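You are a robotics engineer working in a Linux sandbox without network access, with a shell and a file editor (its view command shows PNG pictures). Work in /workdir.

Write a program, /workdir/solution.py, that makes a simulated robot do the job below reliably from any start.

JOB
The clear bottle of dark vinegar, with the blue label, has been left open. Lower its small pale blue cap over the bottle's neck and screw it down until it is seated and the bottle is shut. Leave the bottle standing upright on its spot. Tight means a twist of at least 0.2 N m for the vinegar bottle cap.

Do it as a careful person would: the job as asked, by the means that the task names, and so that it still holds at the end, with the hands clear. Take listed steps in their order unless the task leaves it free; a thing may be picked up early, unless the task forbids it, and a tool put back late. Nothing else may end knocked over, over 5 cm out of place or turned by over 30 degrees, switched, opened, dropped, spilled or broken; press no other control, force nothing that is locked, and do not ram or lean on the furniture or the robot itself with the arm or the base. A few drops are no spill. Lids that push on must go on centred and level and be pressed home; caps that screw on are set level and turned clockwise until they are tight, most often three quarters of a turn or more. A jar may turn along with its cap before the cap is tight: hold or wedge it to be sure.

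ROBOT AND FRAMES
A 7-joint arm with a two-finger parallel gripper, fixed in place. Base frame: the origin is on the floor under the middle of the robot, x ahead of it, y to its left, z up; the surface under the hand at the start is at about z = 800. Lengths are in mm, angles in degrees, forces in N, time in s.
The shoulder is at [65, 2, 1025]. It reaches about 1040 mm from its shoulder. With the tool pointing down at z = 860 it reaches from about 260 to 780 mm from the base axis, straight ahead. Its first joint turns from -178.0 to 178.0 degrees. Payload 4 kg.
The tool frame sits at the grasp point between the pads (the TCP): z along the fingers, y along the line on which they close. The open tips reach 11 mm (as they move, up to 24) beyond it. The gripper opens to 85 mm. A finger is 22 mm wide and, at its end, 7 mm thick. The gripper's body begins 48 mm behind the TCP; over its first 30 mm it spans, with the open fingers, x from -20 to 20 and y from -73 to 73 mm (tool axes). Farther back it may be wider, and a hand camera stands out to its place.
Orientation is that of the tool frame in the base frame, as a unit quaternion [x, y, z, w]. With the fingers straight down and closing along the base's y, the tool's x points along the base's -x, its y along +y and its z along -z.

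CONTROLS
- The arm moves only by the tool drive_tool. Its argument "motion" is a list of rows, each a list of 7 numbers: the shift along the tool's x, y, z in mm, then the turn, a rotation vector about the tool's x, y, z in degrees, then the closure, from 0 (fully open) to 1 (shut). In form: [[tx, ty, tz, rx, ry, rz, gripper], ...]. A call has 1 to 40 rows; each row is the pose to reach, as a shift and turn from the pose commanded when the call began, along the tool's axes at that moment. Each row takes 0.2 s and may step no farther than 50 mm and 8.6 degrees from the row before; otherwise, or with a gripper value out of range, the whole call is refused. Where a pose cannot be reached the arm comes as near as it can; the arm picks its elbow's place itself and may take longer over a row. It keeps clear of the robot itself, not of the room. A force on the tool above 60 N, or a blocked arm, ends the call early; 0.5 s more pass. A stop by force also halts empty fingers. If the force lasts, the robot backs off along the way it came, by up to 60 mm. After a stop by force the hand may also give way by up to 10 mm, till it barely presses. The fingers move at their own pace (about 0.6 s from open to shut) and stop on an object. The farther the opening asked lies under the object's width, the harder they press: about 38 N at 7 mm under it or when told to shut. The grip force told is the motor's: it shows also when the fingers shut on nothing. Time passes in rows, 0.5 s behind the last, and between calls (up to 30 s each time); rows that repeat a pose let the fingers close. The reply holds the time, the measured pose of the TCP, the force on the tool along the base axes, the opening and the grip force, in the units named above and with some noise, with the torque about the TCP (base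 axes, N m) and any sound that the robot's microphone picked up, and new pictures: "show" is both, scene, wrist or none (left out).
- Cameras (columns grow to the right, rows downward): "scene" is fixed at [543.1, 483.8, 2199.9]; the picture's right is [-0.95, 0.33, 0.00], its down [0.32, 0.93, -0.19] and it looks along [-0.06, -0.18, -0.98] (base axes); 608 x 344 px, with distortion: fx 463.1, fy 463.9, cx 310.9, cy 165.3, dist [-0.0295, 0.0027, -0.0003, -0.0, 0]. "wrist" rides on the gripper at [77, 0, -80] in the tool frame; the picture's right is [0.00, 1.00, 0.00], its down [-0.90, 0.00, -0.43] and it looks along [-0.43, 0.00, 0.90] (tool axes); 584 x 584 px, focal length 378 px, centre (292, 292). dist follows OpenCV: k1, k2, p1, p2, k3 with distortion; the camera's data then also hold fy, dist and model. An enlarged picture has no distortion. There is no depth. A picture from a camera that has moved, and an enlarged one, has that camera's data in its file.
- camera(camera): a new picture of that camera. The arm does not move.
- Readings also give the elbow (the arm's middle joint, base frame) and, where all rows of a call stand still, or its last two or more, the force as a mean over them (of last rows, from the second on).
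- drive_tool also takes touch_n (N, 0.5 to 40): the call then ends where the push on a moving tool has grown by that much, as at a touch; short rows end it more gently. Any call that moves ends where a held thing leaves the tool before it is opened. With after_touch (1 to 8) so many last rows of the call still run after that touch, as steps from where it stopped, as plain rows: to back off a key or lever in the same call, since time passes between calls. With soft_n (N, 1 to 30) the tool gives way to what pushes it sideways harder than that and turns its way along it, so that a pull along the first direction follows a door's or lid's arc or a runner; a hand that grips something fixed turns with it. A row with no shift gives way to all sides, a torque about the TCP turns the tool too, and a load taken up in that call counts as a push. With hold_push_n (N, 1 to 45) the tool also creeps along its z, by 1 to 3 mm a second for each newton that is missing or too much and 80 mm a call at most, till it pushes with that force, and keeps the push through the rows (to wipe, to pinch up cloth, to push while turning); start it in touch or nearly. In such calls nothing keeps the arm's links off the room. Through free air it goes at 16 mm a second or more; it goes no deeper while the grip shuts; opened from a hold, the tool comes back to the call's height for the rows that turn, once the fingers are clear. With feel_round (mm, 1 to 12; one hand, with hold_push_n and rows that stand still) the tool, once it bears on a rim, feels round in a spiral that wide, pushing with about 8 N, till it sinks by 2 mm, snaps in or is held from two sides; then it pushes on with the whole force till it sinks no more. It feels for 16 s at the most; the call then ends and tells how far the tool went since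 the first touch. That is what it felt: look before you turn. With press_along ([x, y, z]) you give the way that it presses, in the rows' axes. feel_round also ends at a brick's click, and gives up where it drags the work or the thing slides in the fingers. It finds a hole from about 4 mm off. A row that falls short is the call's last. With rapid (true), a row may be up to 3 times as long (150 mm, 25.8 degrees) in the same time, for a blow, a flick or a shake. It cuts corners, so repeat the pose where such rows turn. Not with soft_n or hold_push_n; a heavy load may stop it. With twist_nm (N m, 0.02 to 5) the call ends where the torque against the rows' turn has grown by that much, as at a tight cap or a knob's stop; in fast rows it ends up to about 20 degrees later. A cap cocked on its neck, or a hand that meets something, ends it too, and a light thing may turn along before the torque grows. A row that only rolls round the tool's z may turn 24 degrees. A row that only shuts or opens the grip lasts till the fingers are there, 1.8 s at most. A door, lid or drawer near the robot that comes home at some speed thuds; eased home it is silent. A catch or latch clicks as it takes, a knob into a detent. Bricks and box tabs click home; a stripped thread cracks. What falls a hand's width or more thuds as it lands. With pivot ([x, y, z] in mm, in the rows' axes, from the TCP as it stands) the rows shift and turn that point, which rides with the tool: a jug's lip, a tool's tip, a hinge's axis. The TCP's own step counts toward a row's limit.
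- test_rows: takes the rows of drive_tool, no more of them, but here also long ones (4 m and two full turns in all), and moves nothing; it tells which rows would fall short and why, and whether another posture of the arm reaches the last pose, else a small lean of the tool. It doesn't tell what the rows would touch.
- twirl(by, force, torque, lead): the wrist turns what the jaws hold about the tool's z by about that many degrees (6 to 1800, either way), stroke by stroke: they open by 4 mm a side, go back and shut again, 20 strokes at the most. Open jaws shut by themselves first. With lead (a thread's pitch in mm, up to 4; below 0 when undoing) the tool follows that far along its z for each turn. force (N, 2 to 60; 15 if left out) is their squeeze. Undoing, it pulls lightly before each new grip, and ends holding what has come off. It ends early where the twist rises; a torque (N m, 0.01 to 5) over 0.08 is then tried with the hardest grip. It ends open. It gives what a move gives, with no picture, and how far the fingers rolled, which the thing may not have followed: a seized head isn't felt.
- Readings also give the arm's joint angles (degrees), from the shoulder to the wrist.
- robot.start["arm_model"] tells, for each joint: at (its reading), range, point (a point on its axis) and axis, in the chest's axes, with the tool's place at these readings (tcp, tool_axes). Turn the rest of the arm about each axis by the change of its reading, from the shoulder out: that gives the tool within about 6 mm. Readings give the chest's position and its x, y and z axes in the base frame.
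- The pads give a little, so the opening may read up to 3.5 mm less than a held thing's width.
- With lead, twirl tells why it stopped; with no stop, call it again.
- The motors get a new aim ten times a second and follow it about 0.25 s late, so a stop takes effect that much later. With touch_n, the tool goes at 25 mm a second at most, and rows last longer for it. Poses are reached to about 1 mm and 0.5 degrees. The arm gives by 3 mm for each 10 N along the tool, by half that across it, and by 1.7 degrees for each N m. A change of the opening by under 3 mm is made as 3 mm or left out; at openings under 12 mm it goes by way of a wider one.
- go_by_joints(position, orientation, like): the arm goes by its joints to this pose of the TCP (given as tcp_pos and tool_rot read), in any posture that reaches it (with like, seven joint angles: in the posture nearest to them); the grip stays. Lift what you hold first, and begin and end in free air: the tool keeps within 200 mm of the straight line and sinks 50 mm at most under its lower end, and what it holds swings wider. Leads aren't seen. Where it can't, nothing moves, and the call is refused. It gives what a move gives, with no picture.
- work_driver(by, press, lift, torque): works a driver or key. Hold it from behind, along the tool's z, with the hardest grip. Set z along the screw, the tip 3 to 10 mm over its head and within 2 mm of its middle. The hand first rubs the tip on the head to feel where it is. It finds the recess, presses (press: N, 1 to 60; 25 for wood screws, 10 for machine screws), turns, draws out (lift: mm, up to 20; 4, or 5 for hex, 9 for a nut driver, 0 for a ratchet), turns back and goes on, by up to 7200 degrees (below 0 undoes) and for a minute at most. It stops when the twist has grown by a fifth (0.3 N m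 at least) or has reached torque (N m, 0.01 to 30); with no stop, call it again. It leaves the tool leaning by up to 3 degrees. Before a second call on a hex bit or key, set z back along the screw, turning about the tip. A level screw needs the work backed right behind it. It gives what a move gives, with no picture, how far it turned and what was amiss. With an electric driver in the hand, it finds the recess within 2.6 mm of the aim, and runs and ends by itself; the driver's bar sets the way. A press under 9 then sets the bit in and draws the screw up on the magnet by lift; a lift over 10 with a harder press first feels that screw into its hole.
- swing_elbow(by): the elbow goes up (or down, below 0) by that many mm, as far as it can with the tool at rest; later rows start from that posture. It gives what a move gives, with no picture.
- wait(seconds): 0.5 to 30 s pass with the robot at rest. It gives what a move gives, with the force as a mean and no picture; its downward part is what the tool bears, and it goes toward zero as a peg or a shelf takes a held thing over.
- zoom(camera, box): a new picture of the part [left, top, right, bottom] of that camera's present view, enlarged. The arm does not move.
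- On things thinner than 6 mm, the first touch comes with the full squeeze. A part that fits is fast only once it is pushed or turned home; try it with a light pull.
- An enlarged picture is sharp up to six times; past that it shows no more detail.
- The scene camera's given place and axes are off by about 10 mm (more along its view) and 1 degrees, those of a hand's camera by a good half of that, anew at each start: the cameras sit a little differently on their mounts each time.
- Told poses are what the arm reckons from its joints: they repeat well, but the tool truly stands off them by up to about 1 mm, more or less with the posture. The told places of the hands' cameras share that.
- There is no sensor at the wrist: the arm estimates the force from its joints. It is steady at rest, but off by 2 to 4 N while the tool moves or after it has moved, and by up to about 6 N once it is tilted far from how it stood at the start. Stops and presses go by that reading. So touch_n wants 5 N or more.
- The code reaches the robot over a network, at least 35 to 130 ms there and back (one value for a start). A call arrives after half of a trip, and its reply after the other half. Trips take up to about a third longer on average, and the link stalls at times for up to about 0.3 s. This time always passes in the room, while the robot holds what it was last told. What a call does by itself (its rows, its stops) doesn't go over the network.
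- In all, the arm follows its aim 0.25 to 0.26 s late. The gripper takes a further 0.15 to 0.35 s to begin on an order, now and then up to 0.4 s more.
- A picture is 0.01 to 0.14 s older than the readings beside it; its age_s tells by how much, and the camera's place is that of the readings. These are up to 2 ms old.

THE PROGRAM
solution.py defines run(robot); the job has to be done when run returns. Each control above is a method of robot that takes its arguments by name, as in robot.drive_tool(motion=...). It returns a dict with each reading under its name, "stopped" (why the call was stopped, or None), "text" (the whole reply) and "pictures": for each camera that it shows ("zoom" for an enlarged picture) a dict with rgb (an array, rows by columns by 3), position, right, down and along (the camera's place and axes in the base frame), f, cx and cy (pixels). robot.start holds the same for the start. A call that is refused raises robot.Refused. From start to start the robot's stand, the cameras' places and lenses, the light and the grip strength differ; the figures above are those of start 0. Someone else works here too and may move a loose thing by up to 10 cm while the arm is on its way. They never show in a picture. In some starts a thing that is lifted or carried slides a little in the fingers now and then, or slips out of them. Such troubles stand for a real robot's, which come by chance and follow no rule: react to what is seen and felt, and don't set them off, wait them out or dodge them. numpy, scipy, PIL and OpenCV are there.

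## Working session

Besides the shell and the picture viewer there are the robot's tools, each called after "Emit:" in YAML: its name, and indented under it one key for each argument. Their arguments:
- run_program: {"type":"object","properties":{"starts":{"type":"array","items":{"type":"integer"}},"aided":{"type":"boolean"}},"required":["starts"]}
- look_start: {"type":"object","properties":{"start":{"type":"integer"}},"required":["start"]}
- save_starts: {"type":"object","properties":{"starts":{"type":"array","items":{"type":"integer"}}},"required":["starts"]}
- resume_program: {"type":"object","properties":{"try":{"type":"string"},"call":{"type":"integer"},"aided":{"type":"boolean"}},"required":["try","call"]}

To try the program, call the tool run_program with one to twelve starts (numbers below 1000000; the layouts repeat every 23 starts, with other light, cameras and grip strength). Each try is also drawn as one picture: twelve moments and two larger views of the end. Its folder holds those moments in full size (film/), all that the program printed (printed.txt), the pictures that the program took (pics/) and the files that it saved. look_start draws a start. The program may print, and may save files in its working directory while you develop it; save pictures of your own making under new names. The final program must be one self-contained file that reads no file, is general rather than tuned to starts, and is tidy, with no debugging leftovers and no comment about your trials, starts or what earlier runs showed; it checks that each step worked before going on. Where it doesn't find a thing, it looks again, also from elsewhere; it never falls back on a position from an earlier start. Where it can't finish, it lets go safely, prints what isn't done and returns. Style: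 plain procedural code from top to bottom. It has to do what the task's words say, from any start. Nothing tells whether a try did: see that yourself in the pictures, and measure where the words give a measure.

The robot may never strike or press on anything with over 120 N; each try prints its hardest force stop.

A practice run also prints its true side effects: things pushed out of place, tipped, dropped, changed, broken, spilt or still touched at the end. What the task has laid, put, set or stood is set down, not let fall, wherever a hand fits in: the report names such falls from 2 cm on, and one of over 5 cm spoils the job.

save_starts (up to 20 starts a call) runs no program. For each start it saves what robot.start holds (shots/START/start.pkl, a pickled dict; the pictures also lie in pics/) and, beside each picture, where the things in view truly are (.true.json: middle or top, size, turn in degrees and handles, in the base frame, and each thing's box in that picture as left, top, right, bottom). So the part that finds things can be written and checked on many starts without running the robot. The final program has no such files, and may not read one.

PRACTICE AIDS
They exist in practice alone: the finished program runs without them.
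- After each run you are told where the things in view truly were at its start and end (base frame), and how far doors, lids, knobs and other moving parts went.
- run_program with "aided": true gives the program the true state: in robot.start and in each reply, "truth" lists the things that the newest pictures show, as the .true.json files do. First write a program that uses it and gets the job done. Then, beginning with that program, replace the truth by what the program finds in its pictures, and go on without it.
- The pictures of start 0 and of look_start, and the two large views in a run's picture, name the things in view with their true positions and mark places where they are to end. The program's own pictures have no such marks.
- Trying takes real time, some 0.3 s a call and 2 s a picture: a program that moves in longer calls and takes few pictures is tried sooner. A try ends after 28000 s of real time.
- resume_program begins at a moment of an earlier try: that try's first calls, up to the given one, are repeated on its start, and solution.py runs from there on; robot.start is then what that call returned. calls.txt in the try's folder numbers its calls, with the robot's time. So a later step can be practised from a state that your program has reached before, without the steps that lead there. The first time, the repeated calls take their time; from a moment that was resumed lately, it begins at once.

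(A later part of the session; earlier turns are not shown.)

View /workdir/dev/v.png

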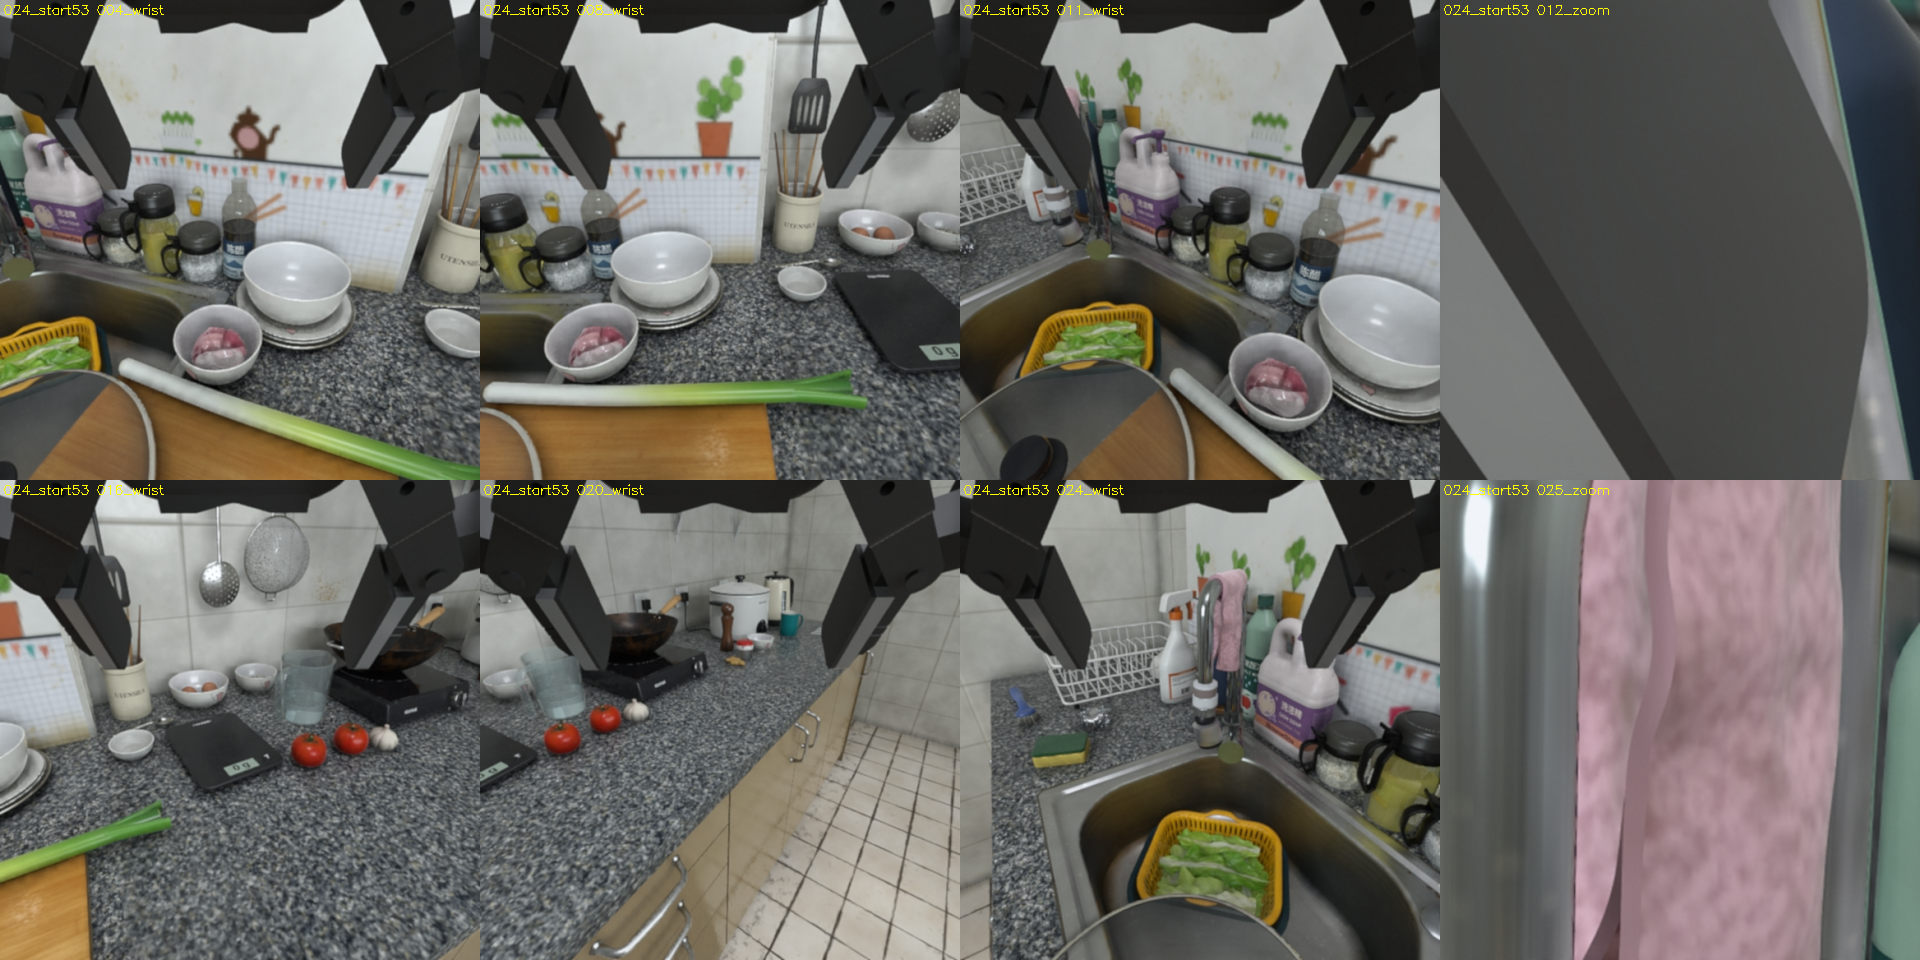

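```bash
cd /workdir && wc -l dev/sol.py && cat dev/sol.py
```

```text
759 dev/sol.py
"""Screw the pale blue cap onto the open vinegar bottle, which stays where it stands.

Lengths are in mm, angles in degrees, forces in N. Things are found by colour and then
measured by fitting their outlines to the edges in enlarged pictures.
"""
import cv2
import numpy as np
from scipy.optimize import least_squares
from scipy.spatial.transform import Rotation

UP = np.array([0.0, 0.0, 1.0])
TABLE = 800.0                      # rough height of the counter; only guides the search
SHOULDER = np.array([60.0, 0.0, 1025.0])
STIFFNESS = 520e3                  # N mm for each radian that the loaded arm gives about its shoulder

CAP_HALF = 13.1                    # half the height of the cap's wall
NECK_RADIUS = 13.5
BODY_RADIUS = 31.0
BOTTLE_HEIGHT = 198.0
LABEL_DROP = 118.0                 # from the neck's rim down to the label's dark band

GRASP = np.array([0.0, 0.0, 12.0])  # point of the tool that is put on the cap's axis
TIPS = np.array([10.5, 0.0, 23.5])  # lowest edge of the nearly shut, leaning finger tips
GRASP_HEIGHT = 7.0                 # of that point over the cap's middle
TILT = 40.0                        # the bottle is out of reach of a hand that points down
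STROKE = (40.0, 10.0)              # the hand's headings at the bottle, from the bottle's bearing
TWIST = (31.0, 19.0)               # the same for the tightening twists
TIGHTENING_PUSH = 52.0
TIP_GAP = 24.0
CLEAR = 47.0                       # opening that clears the cap, but not the wall by much more
POSTURE = np.array([15, 10, -20, 100, 0, 45, -140])


class Unfinished(Exception):
    """The job cannot go on."""


class CapLost(Exception):
    """The cap is not where the hand expects it and has to be fetched anew."""


# ---------------------------------------------------------------- geometry

def unit(v):
    return v / np.linalg.norm(v, axis=-1, keepdims=True)


def heading(azimuth):
    return np.array([np.cos(np.radians(azimuth)), np.sin(np.radians(azimuth)), 0.0])


def bearing(point):
    return np.degrees(np.arctan2(point[1] - SHOULDER[1], point[0] - SHOULDER[0]))


def angle_between(a, b):
    return np.degrees(np.arccos(np.clip(a @ b, -1, 1)))


def tool_axes(azimuth, tilt=TILT):
    """Fingers leaning from straight down toward the azimuth, closing level, camera beneath."""
    z = np.sin(np.radians(tilt)) * heading(azimuth) - np.cos(np.radians(tilt)) * UP
    y = heading(azimuth + 90)
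    return np.column_stack([np.cross(y, z), y, z])


# ---------------------------------------------------------------- outlines

def outline(*curves):
    """Points and tangents of some curves."""
    return np.vstack(curves), np.vstack([unit(np.gradient(c, axis=0)) for c in curves])


def facing(eye, centre, axis):
    """Directions across the axis: toward the eye, and sideways."""
    side = unit(np.cross(axis, eye - centre))
    return np.cross(side, axis), side


def ring(front, side, start, end, count):
    angles = np.linspace(start, end, count)[:, None]
    return np.cos(angles) * front + np.sin(angles) * side


def pad_outline(point, axes):
    """Edges of the fully open finger pads."""
    edges = [((-11, 42.6, -22), (-11, 42.6, 6), 12), ((-6, 42.6, 11), (6, 42.6, 11), 8),
             ((11, 44, 7.85), (11, 48, 7.85), 8), ((11, 44, -22), (11, 44, 5), 12),
             ((11, 49.1, -22), (11, 49.1, 5), 12), ((11, 45, -26.3), (11, 48.5, -26.3), 6)]
    return outline(*[point + (np.linspace(a, b, n) * [1, s, 1] - GRASP) @ axes.T
                     for s in (-1, 1) for a, b, n in edges])


def neck_outline(eye, top, walls=True):
    front, side = facing(eye, top, UP)
    curves = [top + NECK_RADIUS * ring(front, side, -np.pi, 0.97 * np.pi, 60)]
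    if walls:
        edge = np.arccos(NECK_RADIUS / ((eye - top) @ front))
        for out in NECK_RADIUS * ring(front, side, -edge, edge, 2):
            curves.append(top + out - np.linspace(2, 16, 16)[:, None] * UP)
    return outline(*curves)


def cap_outline(eye, middle, axis):
    """The slightly tapered cap with its domed top; the axis points out of the top."""
    front, side = facing(eye, middle, axis)
    foot, top = middle - CAP_HALF * axis, middle + CAP_HALF * axis
    distance = (eye - middle) @ front
    edge = np.arccos(min(18 / distance, 0.9))
    curves = [foot + 18.2 * ring(front, side, -0.88 * edge, 0.88 * edge, 24),
              top + 16.5 * ring(front, side, -1.2, 1.2, 20)]
    curves += [np.linspace(foot + axis + 18.4 * out, top - 3.2 * axis + 17.7 * out, 14)
               for out in ring(front, side, -edge, edge, 2)]
    if (eye - foot) @ axis < 0:
        curves.append(foot + 18.2 * ring(-front, side, -1.2, 1.2, 20))
    else:
        across = np.sin(np.linspace(-1.2, 1.2, 20))[:, None]
        depth = np.sqrt(1 - across ** 2)
        dome = 0.8
        behind = np.clip((eye - top) @ axis / distance * 16.5 / (2 * dome), -depth, depth)
        curves.append(top + 16.5 * (across * side - behind * front)
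                      + dome * (depth ** 2 - behind ** 2) * axis)
    return outline(*curves)


# ---------------------------------------------------------------- pictures

def make_view(picture, mount=np.zeros(6)):
    """A picture with its camera's pose, corrected by the shift and turn of its mount."""
    told = Rotation.from_matrix(np.column_stack([picture[k] for k in ('right', 'down', 'along')]))
    return dict(picture, eye=picture['position'] + told.apply(mount[:3]),
                axes=(told * Rotation.from_rotvec(mount[3:], degrees=True)).as_matrix())


def project(view, points):
    local = (points - view['eye']) @ view['axes']
    flat = local[..., :2] / np.maximum(local[..., 2:], 1)
    return flat * view['f'] + [view['cx'] - 0.5, view['cy'] - 0.5]


def draw(view, shape):
    """Pixels and pixel normals of an outline."""
    points, tangents = shape
    pixels = project(view, points)
    along = unit(project(view, points + 0.05 * tangents) - pixels)
    return pixels, along[:, ::-1] * [1, -1]


def sample(image, pixels, outside=0.0):
    pixels = pixels.astype(np.float32)
    return cv2.remap(image, pixels[..., 0], pixels[..., 1], cv2.INTER_LINEAR, borderValue=[outside] * 4)


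def tones(view, blur):
    return cv2.GaussianBlur(np.log(view['rgb'].astype(np.float32) + 15), (0, 0), blur)


def tints(view):
    """How much bluer and how much greener than the picture's greys each pixel is."""
    red, green, blue = cv2.split(tones(view, 1))
    tint = np.dstack([blue - red, green - (red + blue) / 2])
    some = tint[::3, ::3].reshape(-1, 2)
    cast = np.zeros(2, np.float32)
    for width in (0.25, 0.15, 0.1):
        greys = some[np.abs(some - cast).max(1) < width]
        cast = np.median(greys, 0) if len(greys) else cast
    return cv2.split(tint - cast)


def cap_colour(view):
    blue, green = tints(view)
    return np.exp(-((blue - 0.22) / 0.13) ** 4 - ((green - 0.02) / 0.05) ** 4)


def label_colour(view):
    blue, green = tints(view)
    return np.clip((blue - 0.25) / 0.2, 0, 1) * (np.abs(green) < 0.15)


def edge_field(view, grain):
    """At each pixel, the doubled direction of the edge there, weighted by how clear it is."""
    image = tones(view, max(0.7, 0.35 * grain))
    dx, dy = cv2.Sobel(image, -1, 1, 0) / 8, cv2.Sobel(image, -1, 0, 1) / 8
    xx, yy, xy = (dx * dx).sum(2), (dy * dy).sum(2), (dx * dy).sum(2)
    power = xx + yy + max(3 * np.median(xx + yy), 1e-5)
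    return cv2.GaussianBlur(np.dstack([(xx - yy) / power, 2 * xy / power]), (0, 0), max(0.6, 0.5 * grain))


def agreement(field, view, shape, shifts=np.zeros((1, 3))):
    """How well an outline, moved by each of the shifts, runs along the edges (1 at best)."""
    nx, ny = draw(view, shape)[1].T
    wanted = np.column_stack([nx * nx - ny * ny, 2 * nx * ny]) / len(nx)
    return np.tensordot(sample(field, project(view, shape[0] + shifts[:, None])), wanted)


def slide(view, shapes, across, deep, step):
    """For each outline, the shift that lays it best along the picture's edges, and its score."""
    middle = shapes[0][0].mean(0)
    distance = np.linalg.norm(middle - view['eye'])
    ray = (middle - view['eye']) / distance
    field = edge_field(view, step * view['f'] / distance)
    right = unit(np.cross(view['axes'][:, 1], ray))
    steps = np.arange(-across, across + step / 2, step)
    grid = (steps[:, None, None] * right + steps[:, None] * np.cross(ray, right)).reshape(-1, 3)
    depth_step = step * distance / np.linalg.norm(shapes[0][0] - middle, axis=1).max()
    count = round(deep / depth_step)
    shifts = [grid + k * depth_step * ray for k in range(-count, count + 1)]
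    found = []
    for shape in shapes:
        scores = np.concatenate([agreement(field, view, shape, layer) for layer in shifts])
        found.append((np.vstack(shifts)[scores.argmax()], scores.max()))
    return found


def nearest_edges(image, pixels, normals, reach):
    """The strongest edge along each normal, and whether there is one."""
    offsets = np.arange(-np.ceil(reach) - 2, np.ceil(reach) + 2.1, 0.5)
    lines = pixels[:, None] + offsets[:, None] * normals[:, None]
    along = normals[:, None, ::-1] * [1, -1]
    profile = np.mean([sample(image, lines + k * along, np.nan) for k in range(-2, 3)], 0)
    slope = np.nan_to_num(np.linalg.norm(profile[:, 2:] - profile[:, :-2], axis=2))
    before, here, after, offsets = slope[:, :-2], slope[:, 1:-1], slope[:, 2:], offsets[2:-2]
    peaks = here * (here > before) * (here >= after)
    best = np.arange(len(pixels)), (peaks * np.exp(-0.5 * (offsets / reach) ** 2)).argmax(1)
    bend = np.minimum(before - 2 * here + after, -1e-9)[best]
    seen = peaks[best] > 0.012
    offset = np.where(seen, offsets[best[1]] + 0.25 * (before - after)[best] / bend, 0)
    return pixels + offset[:, None] * normals, seen


def fit(view, drawing, guess, spread, first_reach):
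    """Refine the numbers that drawing() takes; also the share of the outline that lies on edges."""
    image = tones(view, 0.8)
    numbers = guess
    for reach in np.geomspace(max(first_reach, 3), 2, 6):
        pixels, normals = drawing(numbers)
        edges, seen = nearest_edges(image, pixels, normals, reach)

        def misses(x):
            return ((drawing(x)[0] - edges) * normals).sum(1) * seen

        def cost(x):
            miss = misses(x) * 4 / reach
            return np.r_[np.sign(miss) * np.sqrt(np.log1p(miss ** 2)), (x - guess) / spread]

        numbers = least_squares(cost, numbers, max_nfev=12).x
    return numbers, np.mean(seen & (np.abs(misses(numbers)) < 1.2))


def pixels_per_mm(view, point):
    return view['f'] / ((point - view['eye']) @ view['axes'][:, 2])


def fit_neck(view, guess, across, deep):
    """The middle of the neck's rim, or None."""
    step = max(0.7, across / 25)
    (shift, score), = slide(view, [neck_outline(view['eye'], guess)], across, deep, step)
    top, share = fit(view, lambda x: draw(view, neck_outline(view['eye'], x, walls=False)),
                     guess + shift, np.full(3, 20.0), 1.2 * step * pixels_per_mm(view, guess))
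    note('neck', top, score, share)
    return top if score > 0.4 and share > 0.65 else None


def fit_cap(view, guess, axes, across, deep, least=0.38):
    """The cap's middle, its axis, which lies near one of the given ones, and its score; or None."""
    step, scale = max(0.7, across / 15), pixels_per_mm(view, guess)
    slid = slide(view, [cap_outline(view['eye'], guess, axis) for axis in axes], across, deep, step)
    field = edge_field(view, 0.5 * scale)
    caps = []
    for k in np.argsort([-score for _, score in slid])[:3]:
        def shape(x):
            return cap_outline(view['eye'], x[:3], Rotation.from_rotvec(x[3:], degrees=True).apply(axes[k]))

        x, _ = fit(view, lambda x: draw(view, shape(x)), np.r_[guess + slid[k][0], 0, 0, 0],
                   np.array([20, 20, 20, 8, 8, 8]), 1.5 * step * scale)
        caps.append((x[:3], Rotation.from_rotvec(x[3:], degrees=True).apply(axes[k]),
                     agreement(field, view, shape(x))[0]))
    cap = max(caps, key=lambda cap: cap[2])
    note('cap', *cap)
    return cap if cap[2] > least else None


def cap_spots(view):
    """Places on the counter with a patch of the cap's colour and size, likeliest first."""
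    x, y = np.meshgrid(np.arange(-200, 950, 3.0), np.arange(-900, 900, 3.0))
    ground = np.dstack([x, y, np.full_like(x, TABLE + 30)])
    radius = 3 * np.hypot(*np.mgrid[-15:16, -15:16])
    disc, around = radius < 14, (radius > 32) & (radius < 45)
    score = cv2.filter2D(sample(cap_colour(view), project(view, ground)), -1,
                         disc / disc.sum() - 1.5 * around / around.sum())
    peaks = (score == cv2.dilate(score, np.ones((21, 21)))) & (score > 0.3)
    return ground[peaks][np.argsort(-score[peaks])]


def neck_spots(view):
    """Places where a neck would be if a dark blue patch were the bottle's label, likeliest first."""
    mask = cv2.morphologyEx((label_colour(view) > 0.7).astype(np.uint8), cv2.MORPH_CLOSE, np.ones((9, 9)))
    _, _, boxes, centres = cv2.connectedComponentsWithStats(mask)
    spots = []
    for box, (u, v) in zip(boxes[1:], centres[1:]):
        ray = view['axes'] @ [(u - view['cx']) / view['f'], (v - view['cy']) / view['f'], 1]
        depth = (TABLE + BOTTLE_HEIGHT - LABEL_DROP - view['eye'][2]) / min(ray[2], -1e-3)
        area = box[4] * (depth / view['f']) ** 2
        if depth < 900 and 300 < area < 5000:
            label = view['eye'] + depth * ray
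            spots.append((abs(np.log(area / 1400)),
                          label + 0.8 * BODY_RADIUS * unit(ray * [1, 1, 0]) + LABEL_DROP * UP))
    return [spot for _, spot in sorted(spots, key=lambda s: s[0])]


def label_band(view, neck):
    """The label's dark band, unwrapped degree by degree; NaN where it is not in view."""
    out = np.array([heading(a) for a in range(360)])
    points = neck + BODY_RADIUS * out - np.arange(LABEL_DROP - 12, LABEL_DROP + 10)[:, None, None] * UP
    band = sample(label_colour(view), project(view, points), np.nan)
    band[:, out @ facing(view['eye'], neck, UP)[0] < 0.55] = np.nan
    return band


def label_turn(before, now):
    """How far the bottle has turned clockwise between two bands."""
    turns = np.arange(-30, 61)
    gaps = [np.abs(before - np.roll(now, turn, 1)) for turn in turns]
    return turns[np.argmin([(np.nansum(gap) + 10) / (np.isfinite(gap).sum() + 10) for gap in gaps])]


# ---------------------------------------------------------------- the arm

def hand_pose(arm):
    axes = Rotation.from_quat(arm['reply']['tool_rot']).as_matrix()
    return arm['reply']['tcp_pos'] + axes @ GRASP, axes


def drive(arm, poses, **options):
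    """Run through poses of the grasp point, reckoned from the pose last aimed at."""
    point, axes = arm['aim']
    rows = [np.r_[axes.T @ (p - point), Rotation.from_matrix(axes.T @ a).as_rotvec(degrees=True),
                  arm['closure']].tolist() for p, a in poses]
    arm['reply'] = arm['robot'].drive_tool(motion=rows, pivot=GRASP.tolist(), **options)
< truncated lines 342-413 >
...ind how the wrist camera sits on its mount from the open fingers in its picture."""
    shape = pad_outline(*hand_pose(arm))
    told = make_view(view)
    (shift, score), = slide(told, [shape], 21, 21, 0.7)
    mount, share = fit(view, lambda x: draw(make_view(view, x), shape), np.r_[-shift @ told['axes'], 0, 0, 0],
                       np.array([8, 8, 8, 0.6, 0.6, 0.6]), 6)
    note('mount', mount, score, share)
    if share > 0.75:
        arm['mounts']['wrist'] = mount
    return share > 0.75


def spot_neck(arm, view):
    for spot in neck_spots(view)[:3]:
        neck = fit_neck(enlarge(arm, view, spot, 55), spot, 32, 60)
        if neck is not None:
            return neck
    return None


def survey(arm):
    """Look along the counter till the camera is calibrated and the bottle's open neck is found."""
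    calibrated, neck = False, None
    for way, azimuth in ((35, 65), (25, 45), (45, 85), (0, 20), (-30, -10), (65, 105)):
        axes = tool_axes(azimuth, 35)
        position = 480 * heading(way) + (TABLE + 330) * UP
        try:
            arm['reply'] = arm['robot'].go_by_joints(
                position=(position - axes @ GRASP).tolist(), orientation=Rotation.from_matrix(axes).as_quat().tolist(),
                like=(POSTURE + [way - 35, 0, 0, 0, 0, 0, 0]).tolist())
        except arm['robot'].Refused:
            continue
        move(arm, position, axes)
        view = look(arm)
        calibrated = calibrated or calibrate(arm, view)
        if neck is None:
            neck = spot_neck(arm, dict(make_view(view, arm['mounts']['wrist']), camera='wrist'))
        if calibrated and neck is not None:
            return neck
    raise Unfinished('the open bottle was not found' if calibrated else 'the wrist camera could not be calibrated')


def spot_cap(arm, camera, near=None):
    view = look(arm, camera)
    spots = cap_spots(view)
    if near is not None:
        spots = sorted((s for s in spots if np.linalg.norm(s - near) < 170), key=lambda s: np.linalg.norm(s - near))
    caps = [fit_cap(enlarge(arm, view, spot, 50), spot, [UP], 20, 50, least=0.5) for spot in spots[:3]]
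    return max(filter(None, caps), key=lambda cap: cap[2], default=None)


def find_cap(arm):
    """Look from above, and then with the hand's camera from one place after another."""
    cap = spot_cap(arm, 'scene')
    for way in (20, 45, -5, -30):
        if cap is not None:
            break
        rise(arm, TABLE + 280)
        move(arm, 450 * heading(way) + (TABLE + 280) * UP, tool_axes(way + 60, 5))
        cap = spot_cap(arm, 'wrist') or spot_cap(arm, 'scene')
    if cap is None:
        raise Unfinished('the cap was not found')
    return cap


def cap_at_hand(arm, view, pitches=range(-18, 19, 6), reach=9):
    """The cap between or just ahead of the fingers, or None."""
    point, axes = hand_pose(arm)
    leans = [Rotation.from_rotvec(pitch * axes[:, 1], degrees=True).apply(UP) for pitch in pitches]
    return fit_cap(view, point - GRASP_HEIGHT * UP, leans, reach, reach)


# ---------------------------------------------------------------- the steps

def pick_cap(arm):
    """Close in on the cap, looking again at each stage, and lift it."""
    set_opening(arm, 72)
    middle = find_cap(arm)[0]
    middle[2] = TABLE + 30
    axes = tool_axes(bearing(middle) + 70)
    stand_off = middle + GRASP_HEIGHT * UP - 190 * axes[:, 2]
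    move(arm, np.r_[stand_off[:2], max(stand_off[2], hand_pose(arm)[0][2] - 60)], axes)
    back = 190
    for _ in range(8):
        move(arm, middle + GRASP_HEIGHT * UP - back * axes[:, 2], axes, step=25)
        if back > 100:
            cap = spot_cap(arm, 'wrist', middle)
        else:
            view = look(arm)
            cap = fit_cap(enlarge(arm, view, middle, 36), middle, [UP], 10, 10)
        if cap is None and back > 100:
            raise CapLost('the cap is no longer where it was seen')
        if cap is None:
            back = 190
            continue
        if back < 100:
            break
        back = 50 if np.linalg.norm(cap[0] - middle) < 45 else 190
        middle = cap[0]
        axes = tool_axes(bearing(middle) + 70)
    else:
        raise CapLost('the cap does not keep still')
    point = cap[0] + GRASP_HEIGHT * UP
    move(arm, point, axes, step=12, within=1.0)
    cap = cap_at_hand(arm, look(arm), [0])
    if cap is None:
        raise CapLost('the cap is not between the fingers')
    point = cap[0] + GRASP_HEIGHT * UP
    if np.linalg.norm(point - hand_pose(arm)[0]) > 1.2:
        move(arm, point, axes, within=1.0)
    arm['source'] = cap[0] - CAP_HALF * UP, bearing(middle) + 70
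    grip_cap(arm)
    note('picked az', np.degrees(np.arctan2(axes[1, 2], axes[0, 2])), arm['reply']['gripper_force'])
    move(arm, point + 60 * UP, axes, step=20)


def level_pose(arm, cap, foot, azimuth, tilts=(TILT - 10, TILT + 15)):
    """The hand's pose that holds the cap level with its lower end at the given point."""
    point, axes = hand_pose(arm)
    offset, axis = (cap[0] - CAP_HALF * cap[1] - point) @ axes, cap[1] @ axes
    tilt = np.clip(np.degrees(np.arctan2(-axis[0], -axis[2])), *tilts)
    level = tool_axes(azimuth, tilt)
    return foot - level @ offset, level


def held_cap(arm, view):
    """The cap in the fingers, also where it has slid in them."""
    cap = cap_at_hand(arm, view) or cap_at_hand(arm, look(arm), range(-42, 43, 6), 15)
    if cap is None:
        raise CapLost('the cap cannot be made out in the fingers')
    return cap


def lower(arm, point, axes, depth):
    """Go straight down from above a pose till something is touched; how far below it, or None."""
    arm['aim'] = hand_pose(arm)
    stopped = drive(arm, path(arm['aim'], (point - depth * UP, axes), 2), touch_n=6)
    arm['aim'] = hand_pose(arm)
    return point[2] - arm['aim'][0][2] if stopped else None


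def put_back(arm):
    """Set the held cap down where it was picked up."""
    foot, azimuth = arm['source']
    rise(arm, TABLE + 260)
    move(arm, foot + 220 * UP, tool_axes(azimuth))
    cap = cap_at_hand(arm, look(arm), range(-42, 43, 6), 15) or (hand_pose(arm)[0] - GRASP_HEIGHT * UP, UP)
    point, axes = level_pose(arm, cap, foot, azimuth, (0, TILT + 3))
    move(arm, point + 15 * UP, axes, step=25)
    lower(arm, point, axes, 25)
    set_opening(arm, 72)


def find_neck(arm, neck):
    """Look at the neck past the held cap, from one side and then from others."""
    for side, back, height in ((20, 120, 120), (35, 150, 160), (5, 200, 200)):
        azimuth = bearing(neck) + side
        rise(arm, neck[2] + 50)
        move(arm, neck - back * heading(azimuth) + height * UP, tool_axes(azimuth))
        view = look(arm)
        seen = fit_neck(enlarge(arm, view, neck, 40), neck, 15, 25)
        seen = spot_neck(arm, view) if seen is None else seen
        if seen is not None:
            return seen, view
    raise Unfinished('the bottle is no longer in view')


def put_cap_on(arm, neck):
    """Carry the cap to the bottle and lower it level over the neck. Returns the neck's place."""
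    neck, view = find_neck(arm, neck)
    for attempt in range(6):
        azimuth = bearing(neck) + STROKE[0] - 5
        move(arm, *level_pose(arm, held_cap(arm, view), neck + (20 + attempt) * UP, azimuth), step=25)
        close = enlarge(arm, look(arm), neck + 14 * UP, 42)
        seen = fit_neck(close, neck, 9, 10)
        if seen is None:
            neck, view = find_neck(arm, neck)
            continue
        neck, cap = seen, held_cap(arm, close)
        point, axes = level_pose(arm, cap, neck, azimuth)
        if angle_between(axes @ (cap[1] @ hand_pose(arm)[1]), UP) > 6:
            raise CapLost('the cap has slid too far in the fingers')
        move(arm, point + 3 * UP, axes, step=10, within=0.45)
        depth = lower(arm, point, axes, 26)
        note('depth', depth, 'az', azimuth)
        if depth is not None and depth > 15:
            set_opening(arm, CLEAR)
            return neck
        move(arm, point + 20 * UP, axes, step=10)
        view = look(arm)
    raise Unfinished('the cap does not go over the neck')


def pressed(point, azimuth, push, contact=GRASP):
    """The pose to aim at so that the yielding arm pushes straight down on a point with a force."""
    lever = point - SHOULDER
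    sag = Rotation.from_rotvec(np.cross(lever, -push * UP) / STIFFNESS)
    axes = sag.as_matrix() @ tool_axes(azimuth, TILT - 0.013 * push)
    place = SHOULDER + sag.apply(lever) - 0.1 * push * heading(bearing(point) + 30)
    return place - axes @ (contact - GRASP), axes


def inspect(arm, neck, middle):
    """Bring the open hand round to the start of a stroke and measure the cap and the label."""
    move(arm, middle + GRASP_HEIGHT * UP, tool_axes(bearing(neck) + STROKE[0]), within=2)
    view = look(arm)
    cap = cap_at_hand(arm, view, [0])
    if cap is None or angle_between(cap[1], UP) > 6:
        raise Unfinished('the cap does not sit level on the neck')
    return cap[0], label_band(view, np.r_[cap[0][:2], neck[2]])


def turn_gripped(arm, middle, start, end, push):
    """Grip the cap, push it down, turn it about its own axis and let go."""
    point = middle + GRASP_HEIGHT * UP
    move(arm, point, tool_axes(start), within=0.6)
    arm['aim'] = point, tool_axes(start)
    grip_cap(arm)
    poses = [pressed(point, start, share * push) for share in (0.35, 0.7, 1, 1)]
    poses += [pressed(point, azimuth, push) for azimuth in np.linspace(start, end, 9)[1:]]
    poses += [pressed(point, end, share * push) for share in (1, 0.55, 0.2, 0, 0)]
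    drive(arm, poses)
    set_opening(arm, CLEAR)


def run_down(arm, neck):
    """Turn the cap stroke by stroke till the bottle, held by a light push, starts to turn along."""
    first, last = bearing(neck) + np.array(STROKE)
    middle, band = inspect(arm, neck, neck - 6 * UP)
    note('placed', middle - neck)
    for stroke in range(30):
        turn_gripped(arm, middle, first, last, 11)
        middle, now = inspect(arm, neck, middle)
        note('after', middle - neck, label_turn(band, now))
        if label_turn(band, now) > 5:
            turn_gripped(arm, middle, first - min(label_turn(band, now), 30), first, 0)
            return inspect(arm, neck, middle)[0], band
    raise Unfinished('the cap turns without seating')


def twist_by_tips(arm, middle):
    """Twist the cap with the finger tips on its top, pushing so hard that the bottle cannot spin.

    A grip would slide down the cap under this push. The tips skid at about 0.35 N m.
    Returns whether they bore the push and kept their place.
    """
    top = middle + (CAP_HALF + 0.4) * UP
    start, end = bearing(top) + np.array(TWIST)
    rise(arm, top[2] + 26)
    set_opening(arm, TIP_GAP)
    point, axes = pressed(top, start, 0, TIPS)
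    move(arm, point + 3 * UP, axes, within=0.5)
    arm['aim'] = point + 3 * UP, axes
    free = arm['reply']['contact_force'][2]
    drive(arm, [pressed(top, start, push, TIPS) for push in (0, 5, 11, 17, 22, 22, 22)])
    bearing_on = abs(arm['reply']['contact_force'][2] - free - 22) < 6
    note('press', arm['reply']['contact_force'][2] - free, hand_pose(arm)[0] - point)
    pushes = np.linspace(22, TIGHTENING_PUSH, 6)
    poses = [pressed(top, start, push, TIPS) for push in pushes]
    poses += [pressed(top, azimuth, TIGHTENING_PUSH, TIPS) for azimuth in np.linspace(start, end, 7)]
    poses += [pressed(top, end, push, TIPS) for push in (*pushes[::-1], 22)]
    if not bearing_on or drive(arm, poses):
        rise(arm, top[2] + 26)
        return False
    drift = hand_pose(arm)[0] - pressed(top, end, 0, TIPS)[0]
    held = np.linalg.norm(drift) < 3 and arm['reply']['contact_force'][2] - free > 15
    note('twist', arm['reply']['contact_force'][2] - free, drift, arm['reply']['opening'])
    drive(arm, [pressed(top, end, push, TIPS) for push in (15, 8, 2, -4, -4)])
    return held


def tighten(arm, neck, middle, band):
    """Twist till the tips have turned well beyond the thread's end, or the loaded bottle turns along."""
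    first = bearing(neck) + STROKE[0]
    twists = 0
    for _ in range(8):
        twists += twist_by_tips(arm, middle)
        set_opening(arm, CLEAR)
        move(arm, hand_pose(arm)[0], tool_axes(first))
        middle, now = inspect(arm, neck, middle)
        note('tight', middle - neck, label_turn(band, now), twists)
        if twists == 4 or (twists > 1 and label_turn(band, now) > 10):
            return
    raise Unfinished('the finger tips do not keep their place on the cap')


def withdraw(arm):
    """Take the open hand up and back, away from the bottle and the wall."""
    point, axes = hand_pose(arm)
    rise(arm, point[2] + 35)
    move(arm, point - 110 * heading(bearing(point) + 20) + 70 * UP, axes)


def check_bottle(arm, neck):
    """Look at the shut bottle once more with the hand away."""
    seat = neck - 8.5 * UP
    cap = fit_cap(enlarge(arm, look(arm), seat, 45), seat, [UP], 20, 20)
    if cap is None:
        raise Unfinished('the cap cannot be made out on the bottle')
    note('final', cap[0] - seat, angle_between(cap[1], UP))
    if np.linalg.norm(cap[0] - seat) > 20 or angle_between(cap[1], UP) > 6:
        raise Unfinished('it leans or has left its spot')


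def note(*words):
    print(*[np.round(w, 2) if isinstance(w, (np.ndarray, np.floating, float)) else w for w in words])


def let_go(arm):
    """End safely: a held cap is set down, and the open hand goes up."""
    try:
        if arm['holding']:
            put_back(arm)
        set_opening(arm, max(CLEAR, arm['reply']['opening']))
        rise(arm, TABLE + 280)
    except (Unfinished, CapLost, arm['robot'].Refused) as trouble:
        print(f'The hand could not be cleared: {trouble}.')


def bring_cap(arm, neck):
    """Fetch the cap and put it on, beginning anew whenever it is lost. Returns the neck's place."""
    for _ in range(5):
        try:
            pick_cap(arm)
            return put_cap_on(arm, neck)
        except CapLost as trouble:
            print(f'Fetching the cap anew: {trouble}.')
            let_go(arm)
    raise Unfinished('the cap could not be brought to the bottle')


def run(robot):
    arm = {'robot': robot, 'reply': robot.start, 'closure': 0.0, 'holding': False,
           'mounts': {'wrist': np.zeros(6), 'scene': np.zeros(6)}}
    arm['aim'] = hand_pose(arm)
    undone = 'the cap is not on the bottle'
    try:
        neck = bring_cap(arm, survey(arm))
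        undone = 'the cap is not screwed down'
        middle, band = run_down(arm, neck)
        undone = 'the cap is screwed down but not tightened'
        tighten(arm, neck, middle, band)
        undone = 'the bottle is shut but its stand is not confirmed'
        withdraw(arm)
        check_bottle(arm, neck)
        print('Done: the cap is seated and tightened, and the bottle stands upright on its spot.')
    except (Unfinished, CapLost, robot.Refused) as trouble:
        let_go(arm)
        print(f'Not done: {undone}, because {trouble}.')
```

```bash
cd /workdir && cat dev/wrap.py dev/exp.py dev/data2.py dev/sum.py dev/sum2.py dev/m.py; ls runs | tail -40; ls dev
```

```text
# ---- development wrapper
import pickle as _pk, traceback as _tb
_LOG = []; _NOTES = []
class _Rec:
    def __init__(s, robot): s.r = robot; s.start = robot.start; s.Refused = robot.Refused
    def __getattr__(s, n):
        def f(**kw):
            r = getattr(s.r, n)(**kw); _LOG.append((n, kw, {k: v for k, v in r.items() if k != 'pictures'}))
            if r.get('stopped') or r.get('sound'): note('  !', n, r.get('stopped'), r.get('sound', ''))
            return r
        return f
def _truth():
    if not _LOG: return ''
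    t = {x['name']: x for x in _LOG[-1][2].get('truth') or []}
    return ' '.join('%s[%d %d %d y%d t%d]' % (k[0], *t[n]['centre'], t[n]['yaw'], t[n]['tilt']) for k, n in (('c', 'vinegar bottle cap'), ('b', 'vinegar bottle')) if n in t)
def note(*words):
    np.set_printoptions(suppress=True)
    _NOTES.append('%d ' % len(_LOG) + ' '.join(str(np.round(w, 2) if isinstance(w, (np.ndarray, np.floating, float)) else w) for w in words) + ' ' + _truth())
_run = run
def run(robot):
    try: _run(_Rec(robot))
    except Exception: print(_tb.format_exc()[-600:])
    finally:
        _pk.dump(_LOG, open('log.pkl', 'wb')); open('notes.txt', 'w').write('\n'.join(_NOTES) + '\n')

def run_down(arm, neck):
    middle, band = inspect(arm, neck, neck - 6 * UP)
    note('placed', middle - neck)
    raise Unfinished('dev')
def let_go2(arm): pass
_lg=let_go
def let_go(arm):
    if not _NOTES or ' placed ' not in _NOTES[-1]: _lg(arm)
from data import *
import re
def pics(run):
    """call number -> picture dict with the newest pose reading"""
    d='/workdir/runs/'+run;L=pickle.load(open(d+'/log.pkl','rb'))
    fs=sorted(f[:-4] for f in glob.glob(d+'/pics/*.png'));fs=[f for f in fs if not os.path.basename(f).startswith('000')]
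    out={};i=0;last=None;tr={}
    for k,(n,kw,r) in enumerate(L):
        if 'tcp_pos' in r:last=r
        if n in('camera','zoom'):
            out[k+1]=dict(file=fs[i],r=last,truth=r.get('truth'),kind=n,cam=kw['camera']);i+=1
    assert i==len(fs),(i,len(fs))
    m=[l for l in open(d+'/notes.txt') if ' mount ' in l]
    mount=np.array(re.search(r'\[(.*?)\]',m[-1]).group(1).split(),float)
    return out,mount
import sys,re,glob,pickle
for d in sorted(sum([glob.glob('/workdir/runs/'+a+'*') for a in sys.argv[1:]],[])):
    N=open(d+'/notes.txt').read().split('\n');L=pickle.load(open(d+'/log.pkl','rb'))
    g=lambda k:[l for l in N if re.match(r'\d+ '+k,l)]
    pk=g('picked');dp=g('depth')
    daz=float(dp[-1].split()[4])-float(pk[-1].split()[3]) if pk and dp else 0
    sh=[float(re.findall(r'\] [-\d.]+ ([\d.]+)',l)[-1]) for l in g('neck')]
    print(d[14:],'grip',pk[-1].split()[4] if pk else '-','picks',len(pk),'depth',[l.split()[2] for l in dp],'rel0 %.0f'%((-45+daz+31)%360),'strokes',len(g('after')),'turn',[l.split(']')[1].split()[0] for l in g('after')[-1:]+g('tight')],'gap',[l.split(']')[1].split()[0] for l in g('twist')],'stops',[l[:60] for l in g('  !') if 'changed by as much' not in l and 'left the tool' not in l],'final',[l.split('final')[1] for l in g('final')])
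import sys,re,glob,pickle
for d in sorted(sum([glob.glob('/workdir/runs/'+a+'*') for a in sys.argv[1:]],[])):
    N=open(d+'/notes.txt').read().split('\n');L=pickle.load(open(d+'/log.pkl','rb'))
    g=lambda k:[l for l in N if re.match(r'\d+ '+k,l)]
    c=lambda l:(re.findall(r' c\[(.*?)\]',l) or [''])[0]
    pk=g('picked');dp=g('depth');k0=int(pk[0].split()[0]) if pk else 999
    print(d[14:],'n',len(L),'pick',[(l.split()[0],l.split()[4],c(l)[:11]) for l in pk],'tilt',[c(l).split()[-1:] for l in g('cap') if int(l.split()[0])>k0][:8],'depth',[l.split()[2] for l in dp],'end',[l.split(']',1)[1] for l in g('placed')])
import sys,cv2,numpy as np
# usage: m.py out cols size files...
out,cols,size=sys.argv[1],int(sys.argv[2]),int(sys.argv[3])
ims=[]
for f in sys.argv[4:]:
    im=cv2.imread(f)
    if 'scene' not in f and 'film' not in f and 'dev' not in f: im=im[::-1,::-1].copy()
    s=size/max(im.shape[:2]); im=cv2.resize(im,None,fx=s,fy=s,interpolation=cv2.INTER_AREA if s<1 else cv2.INTER_CUBIC)
    c=np.zeros((size,size,3),np.uint8);c[:im.shape[0],:im.shape[1]]=im[:size,:size]
    p=f.split('/');cv2.putText(c,(p[1] if len(p)>2 else '')+' '+p[-1][:-4],(3,14),0,.45,(0,255,255),1);ims.append(c)
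while len(ims)%cols: ims.append(np.zeros_like(ims[0]))
cv2.imwrite(out,np.vstack([np.hstack(ims[i:i+cols]) for i in range(0,len(ims),cols)]))
014_start5
014_start6
014_start7
014_start8
014_start9
015_start1
016_start1
017_start1
018_start1
019_start13
019_start14
019_start15
019_start16
020_start14
021_start1
022_start14
023_start40
023_start41
023_start42
023_start43
023_start44
023_start45
023_start46
023_start47
023_start48
023_start49
023_start50
023_start51
024_start41
024_start45
024_start50
024_start52
024_start53
024_start54
024_start55
024_start56
024_start57
024_start58
024_start59
024_start60
an1.py
an2.py
an3.py
an4.py
an5.py
an6.py
ba.pkl
collect14.py
data.py
data2.py
exp.py
exp_gap.py
f1.py
geo.py
idx.py
kin.py
lib.py
m.py
mont.py
scene0.png
scene1.png
sol.py
sum.py
sum2.py
t1.py
t10.py
t11.pkl
t11.py
t2.py
t3.py
t4.py
t5.py
t6.py
t7.py
t8.py
t9.py
v.png
v2.png
vis.py
wrap.py
wrist0.png
wrist1.png
```

```bash
cd /workdir && sed -n 335,420p dev/sol.py; cat dev/data.py; cat dev/kin.py
```

```text
    """Run through poses of the grasp point, reckoned from the pose last aimed at."""
    point, axes = arm['aim']
    rows = [np.r_[axes.T @ (p - point), Rotation.from_matrix(axes.T @ a).as_rotvec(degrees=True),
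                  arm['closure']].tolist() for p, a in poses]
    arm['reply'] = arm['robot'].drive_tool(motion=rows, pivot=GRASP.tolist(), **options)
    arm['aim'] = hand_pose(arm) if arm['reply']['stopped'] else poses[-1]
    stopped = arm['reply']['stopped']
    if arm['holding'] and arm['reply']['opening'] < 28:
        arm['holding'] = False
        raise CapLost('the cap slipped out of the fingers')
    return stopped


def between(start, end, share):
    rotation = Rotation.from_matrix(end[1] @ start[1].T).as_rotvec()
    return start[0] + share * (end[0] - start[0]), Rotation.from_rotvec(share * rotation).as_matrix() @ start[1]


def path(start, end, step):
    turn = np.degrees(Rotation.from_matrix(end[1] @ start[1].T).magnitude())
    count = int(max(np.linalg.norm(end[0] - start[0]) / step, turn / 6)) + 1
    return [between(start, end, k / count) for k in range(1, count + 1)]


def move(arm, point, axes, step=35.0, within=6.0, **options):
    """A straight move through free air, repeated till the hand is near enough."""
    miss = np.inf
    for _ in range(6):
        arm['aim'] = hand_pose(arm)
        # The arm overshoots on very small corrections, so these are only made in part.
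        poses = path(arm['aim'], between(arm['aim'], (point, axes), 0.65 if miss < 2 else 1), step)[:38]
        stopped = drive(arm, poses + poses[-1:] * 2, **options)
        miss = np.linalg.norm(hand_pose(arm)[0] - point)
        if stopped and 'left the tool' not in stopped and miss > 6:
            raise Unfinished(f'the arm was stopped on its way ({stopped})')
        if miss < within:
            return
    if miss > 6:
        raise Unfinished('the arm does not reach its goal')


def rise(arm, height):
    point, axes = hand_pose(arm)
    if point[2] < height:
        move(arm, np.r_[point[:2], height], axes)


def set_opening(arm, opening):
    arm['closure'], arm['holding'] = 1 - opening / 85, False
    drive(arm, [arm['aim']])


def grip_cap(arm):
    set_opening(arm, 0)
    if not 31 < arm['reply']['opening'] < 40:
        raise CapLost('the fingers missed the cap')
    arm['holding'] = True


def look(arm, camera='wrist'):
    picture = arm['robot'].camera(camera=camera)['pictures'][camera]
    return dict(make_view(picture, arm['mounts'][camera]), camera=camera)


def enlarge(arm, view, point, half_width):
    """An enlarged picture of the surroundings of a point."""
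    size = np.array(view['rgb'].shape[1::-1])
    width = int(np.clip(2 * half_width * pixels_per_mm(view, point), 60, size.min()))
    corner = np.clip(project(view, point) - width / 2, 0, size - width).astype(int)
    reply = arm['robot'].zoom(camera=view['camera'], box=[*corner.tolist(), *(corner + width).tolist()])
    return make_view(reply['pictures']['zoom'], arm['mounts'][view['camera']])


# ---------------------------------------------------------------- finding things

def calibrate(arm, view):
    """Find how the wrist camera sits on its mount from the open fingers in its picture."""
    shape = pad_outline(*hand_pose(arm))
    told = make_view(view)
    (shift, score), = slide(told, [shape], 21, 21, 0.7)
    mount, share = fit(view, lambda x: draw(make_view(view, x), shape), np.r_[-shift @ told['axes'], 0, 0, 0],
                       np.array([8, 8, 8, 0.6, 0.6, 0.6]), 6)
    note('mount', mount, score, share)
    if share > 0.75:
        arm['mounts']['wrist'] = mount
    return share > 0.75
import sys;sys.path.insert(0,'/workdir/dev')
import json,cv2,numpy as np,pickle,glob,os
from scipy.spatial.transform import Rotation as Rot
def load(f):
    c=json.load(open(f+'.json'));c={k:np.array(v) if isinstance(v,list) else v for k,v in c.items()};c['rgb']=cv2.imread(f+'.png')[...,::-1].copy();return c
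def pose(r): return np.array(r['tcp_pos'],float),Rot.from_quat(r['tool_rot']).as_matrix()
def truth(r,name):
    for x in r.get('truth') or []:
        if x['name']==name: return x
NAMES='far mid midz near1 near1z near2 near2z over app120 app120z app50 app50z app0 app0z grip lift up carry ab1 ab1z ab2 ab2z ab3 on onz open'.split()
S=[0,1,3,4,5,6,7,8,9,10,11,12]
def run14(s):
    d=f'/workdir/runs/014_start{s}';L=pickle.load(open(d+'/log.pkl','rb'))
    fs=[f[:-4] for f in sorted(glob.glob(d+'/pics/*.png')) if 'scene' not in f][1:]
    out={};i=0;last=None
    for tag,n,kw,r in L:
        if 'tcp_pos' in r:last=r
        if n=='zoom' or kw.get('show') in('wrist','both'):
            c=load(fs[i]);c['r']=last;out[NAMES[i]]=c;i+=1
    return out
if __name__=='__main__':
    for s in (0,6):
        D=run14(s)
        for k,c in D.items():
            p,R=pose(c['r']);print(s,k,np.round(R.T@(c['position']-p),2),np.round(R.T@c['along'],4),c['f'],c['cx'],c['cy'],c['r']['opening']) if k in NAMES[:12] else 0
    print(truth(D['far']['r'],'vinegar bottle'),truth(D['far']['r'],'vinegar bottle cap'))
    print(D['far']['r']['text'])
import pickle,numpy as np,sys
sys.path.insert(0,'dev')
from lib import *
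from scipy.optimize import least_squares
d=pickle.load(open('shots/2/start.pkl','rb'));M=d['arm_model'];ch=np.array(d['chest position'])
def fk(q):
    R=np.eye(3);t=np.zeros(3);pts=[]
    for i in range(7):
        a=np.array(M['axis'][i]);a/=np.linalg.norm(a);p=np.array(M['point'][i])
        pts.append(R@p+t+ch)
        Ri=Rot.from_rotvec(a*np.radians(q[i]-M['at'][i])).as_matrix()
        t=t+R@(p-Ri@p);R=R@Ri
    return R@np.array(M['tcp'])+t+ch,R@np.array(M['tool_axes']).T,pts
def ik(p,R,q0,w=.01):
    def f(q):
        a,b,_=fk(q);return np.r_[a-p,3*Rot.from_matrix(b@R.T).as_rotvec(degrees=True),w*(q-q0)]
    s=least_squares(f,q0);return s.x,np.linalg.norm(s.fun[:6])
if __name__=='__main__':
    for s in range(0,40,3):
        e=pickle.load(open(f'shots/{s}/start.pkl','rb'));print(s,e['joint angles'],e['tool_rot'])
    for B in ([628,549,992],[558,619,992]):
      for tilt in (35,40,45):
        print(B,tilt)
        q=np.array([45,40,0,65,0,40,-180.])
        for az in range(45,101,10):
            R=frame(az,tilt);q,e=ik(np.array(B)-12*R[:,2],R,q);print(' ',az,np.round(q),round(e,1),np.round(fk(q)[2][3]))
```

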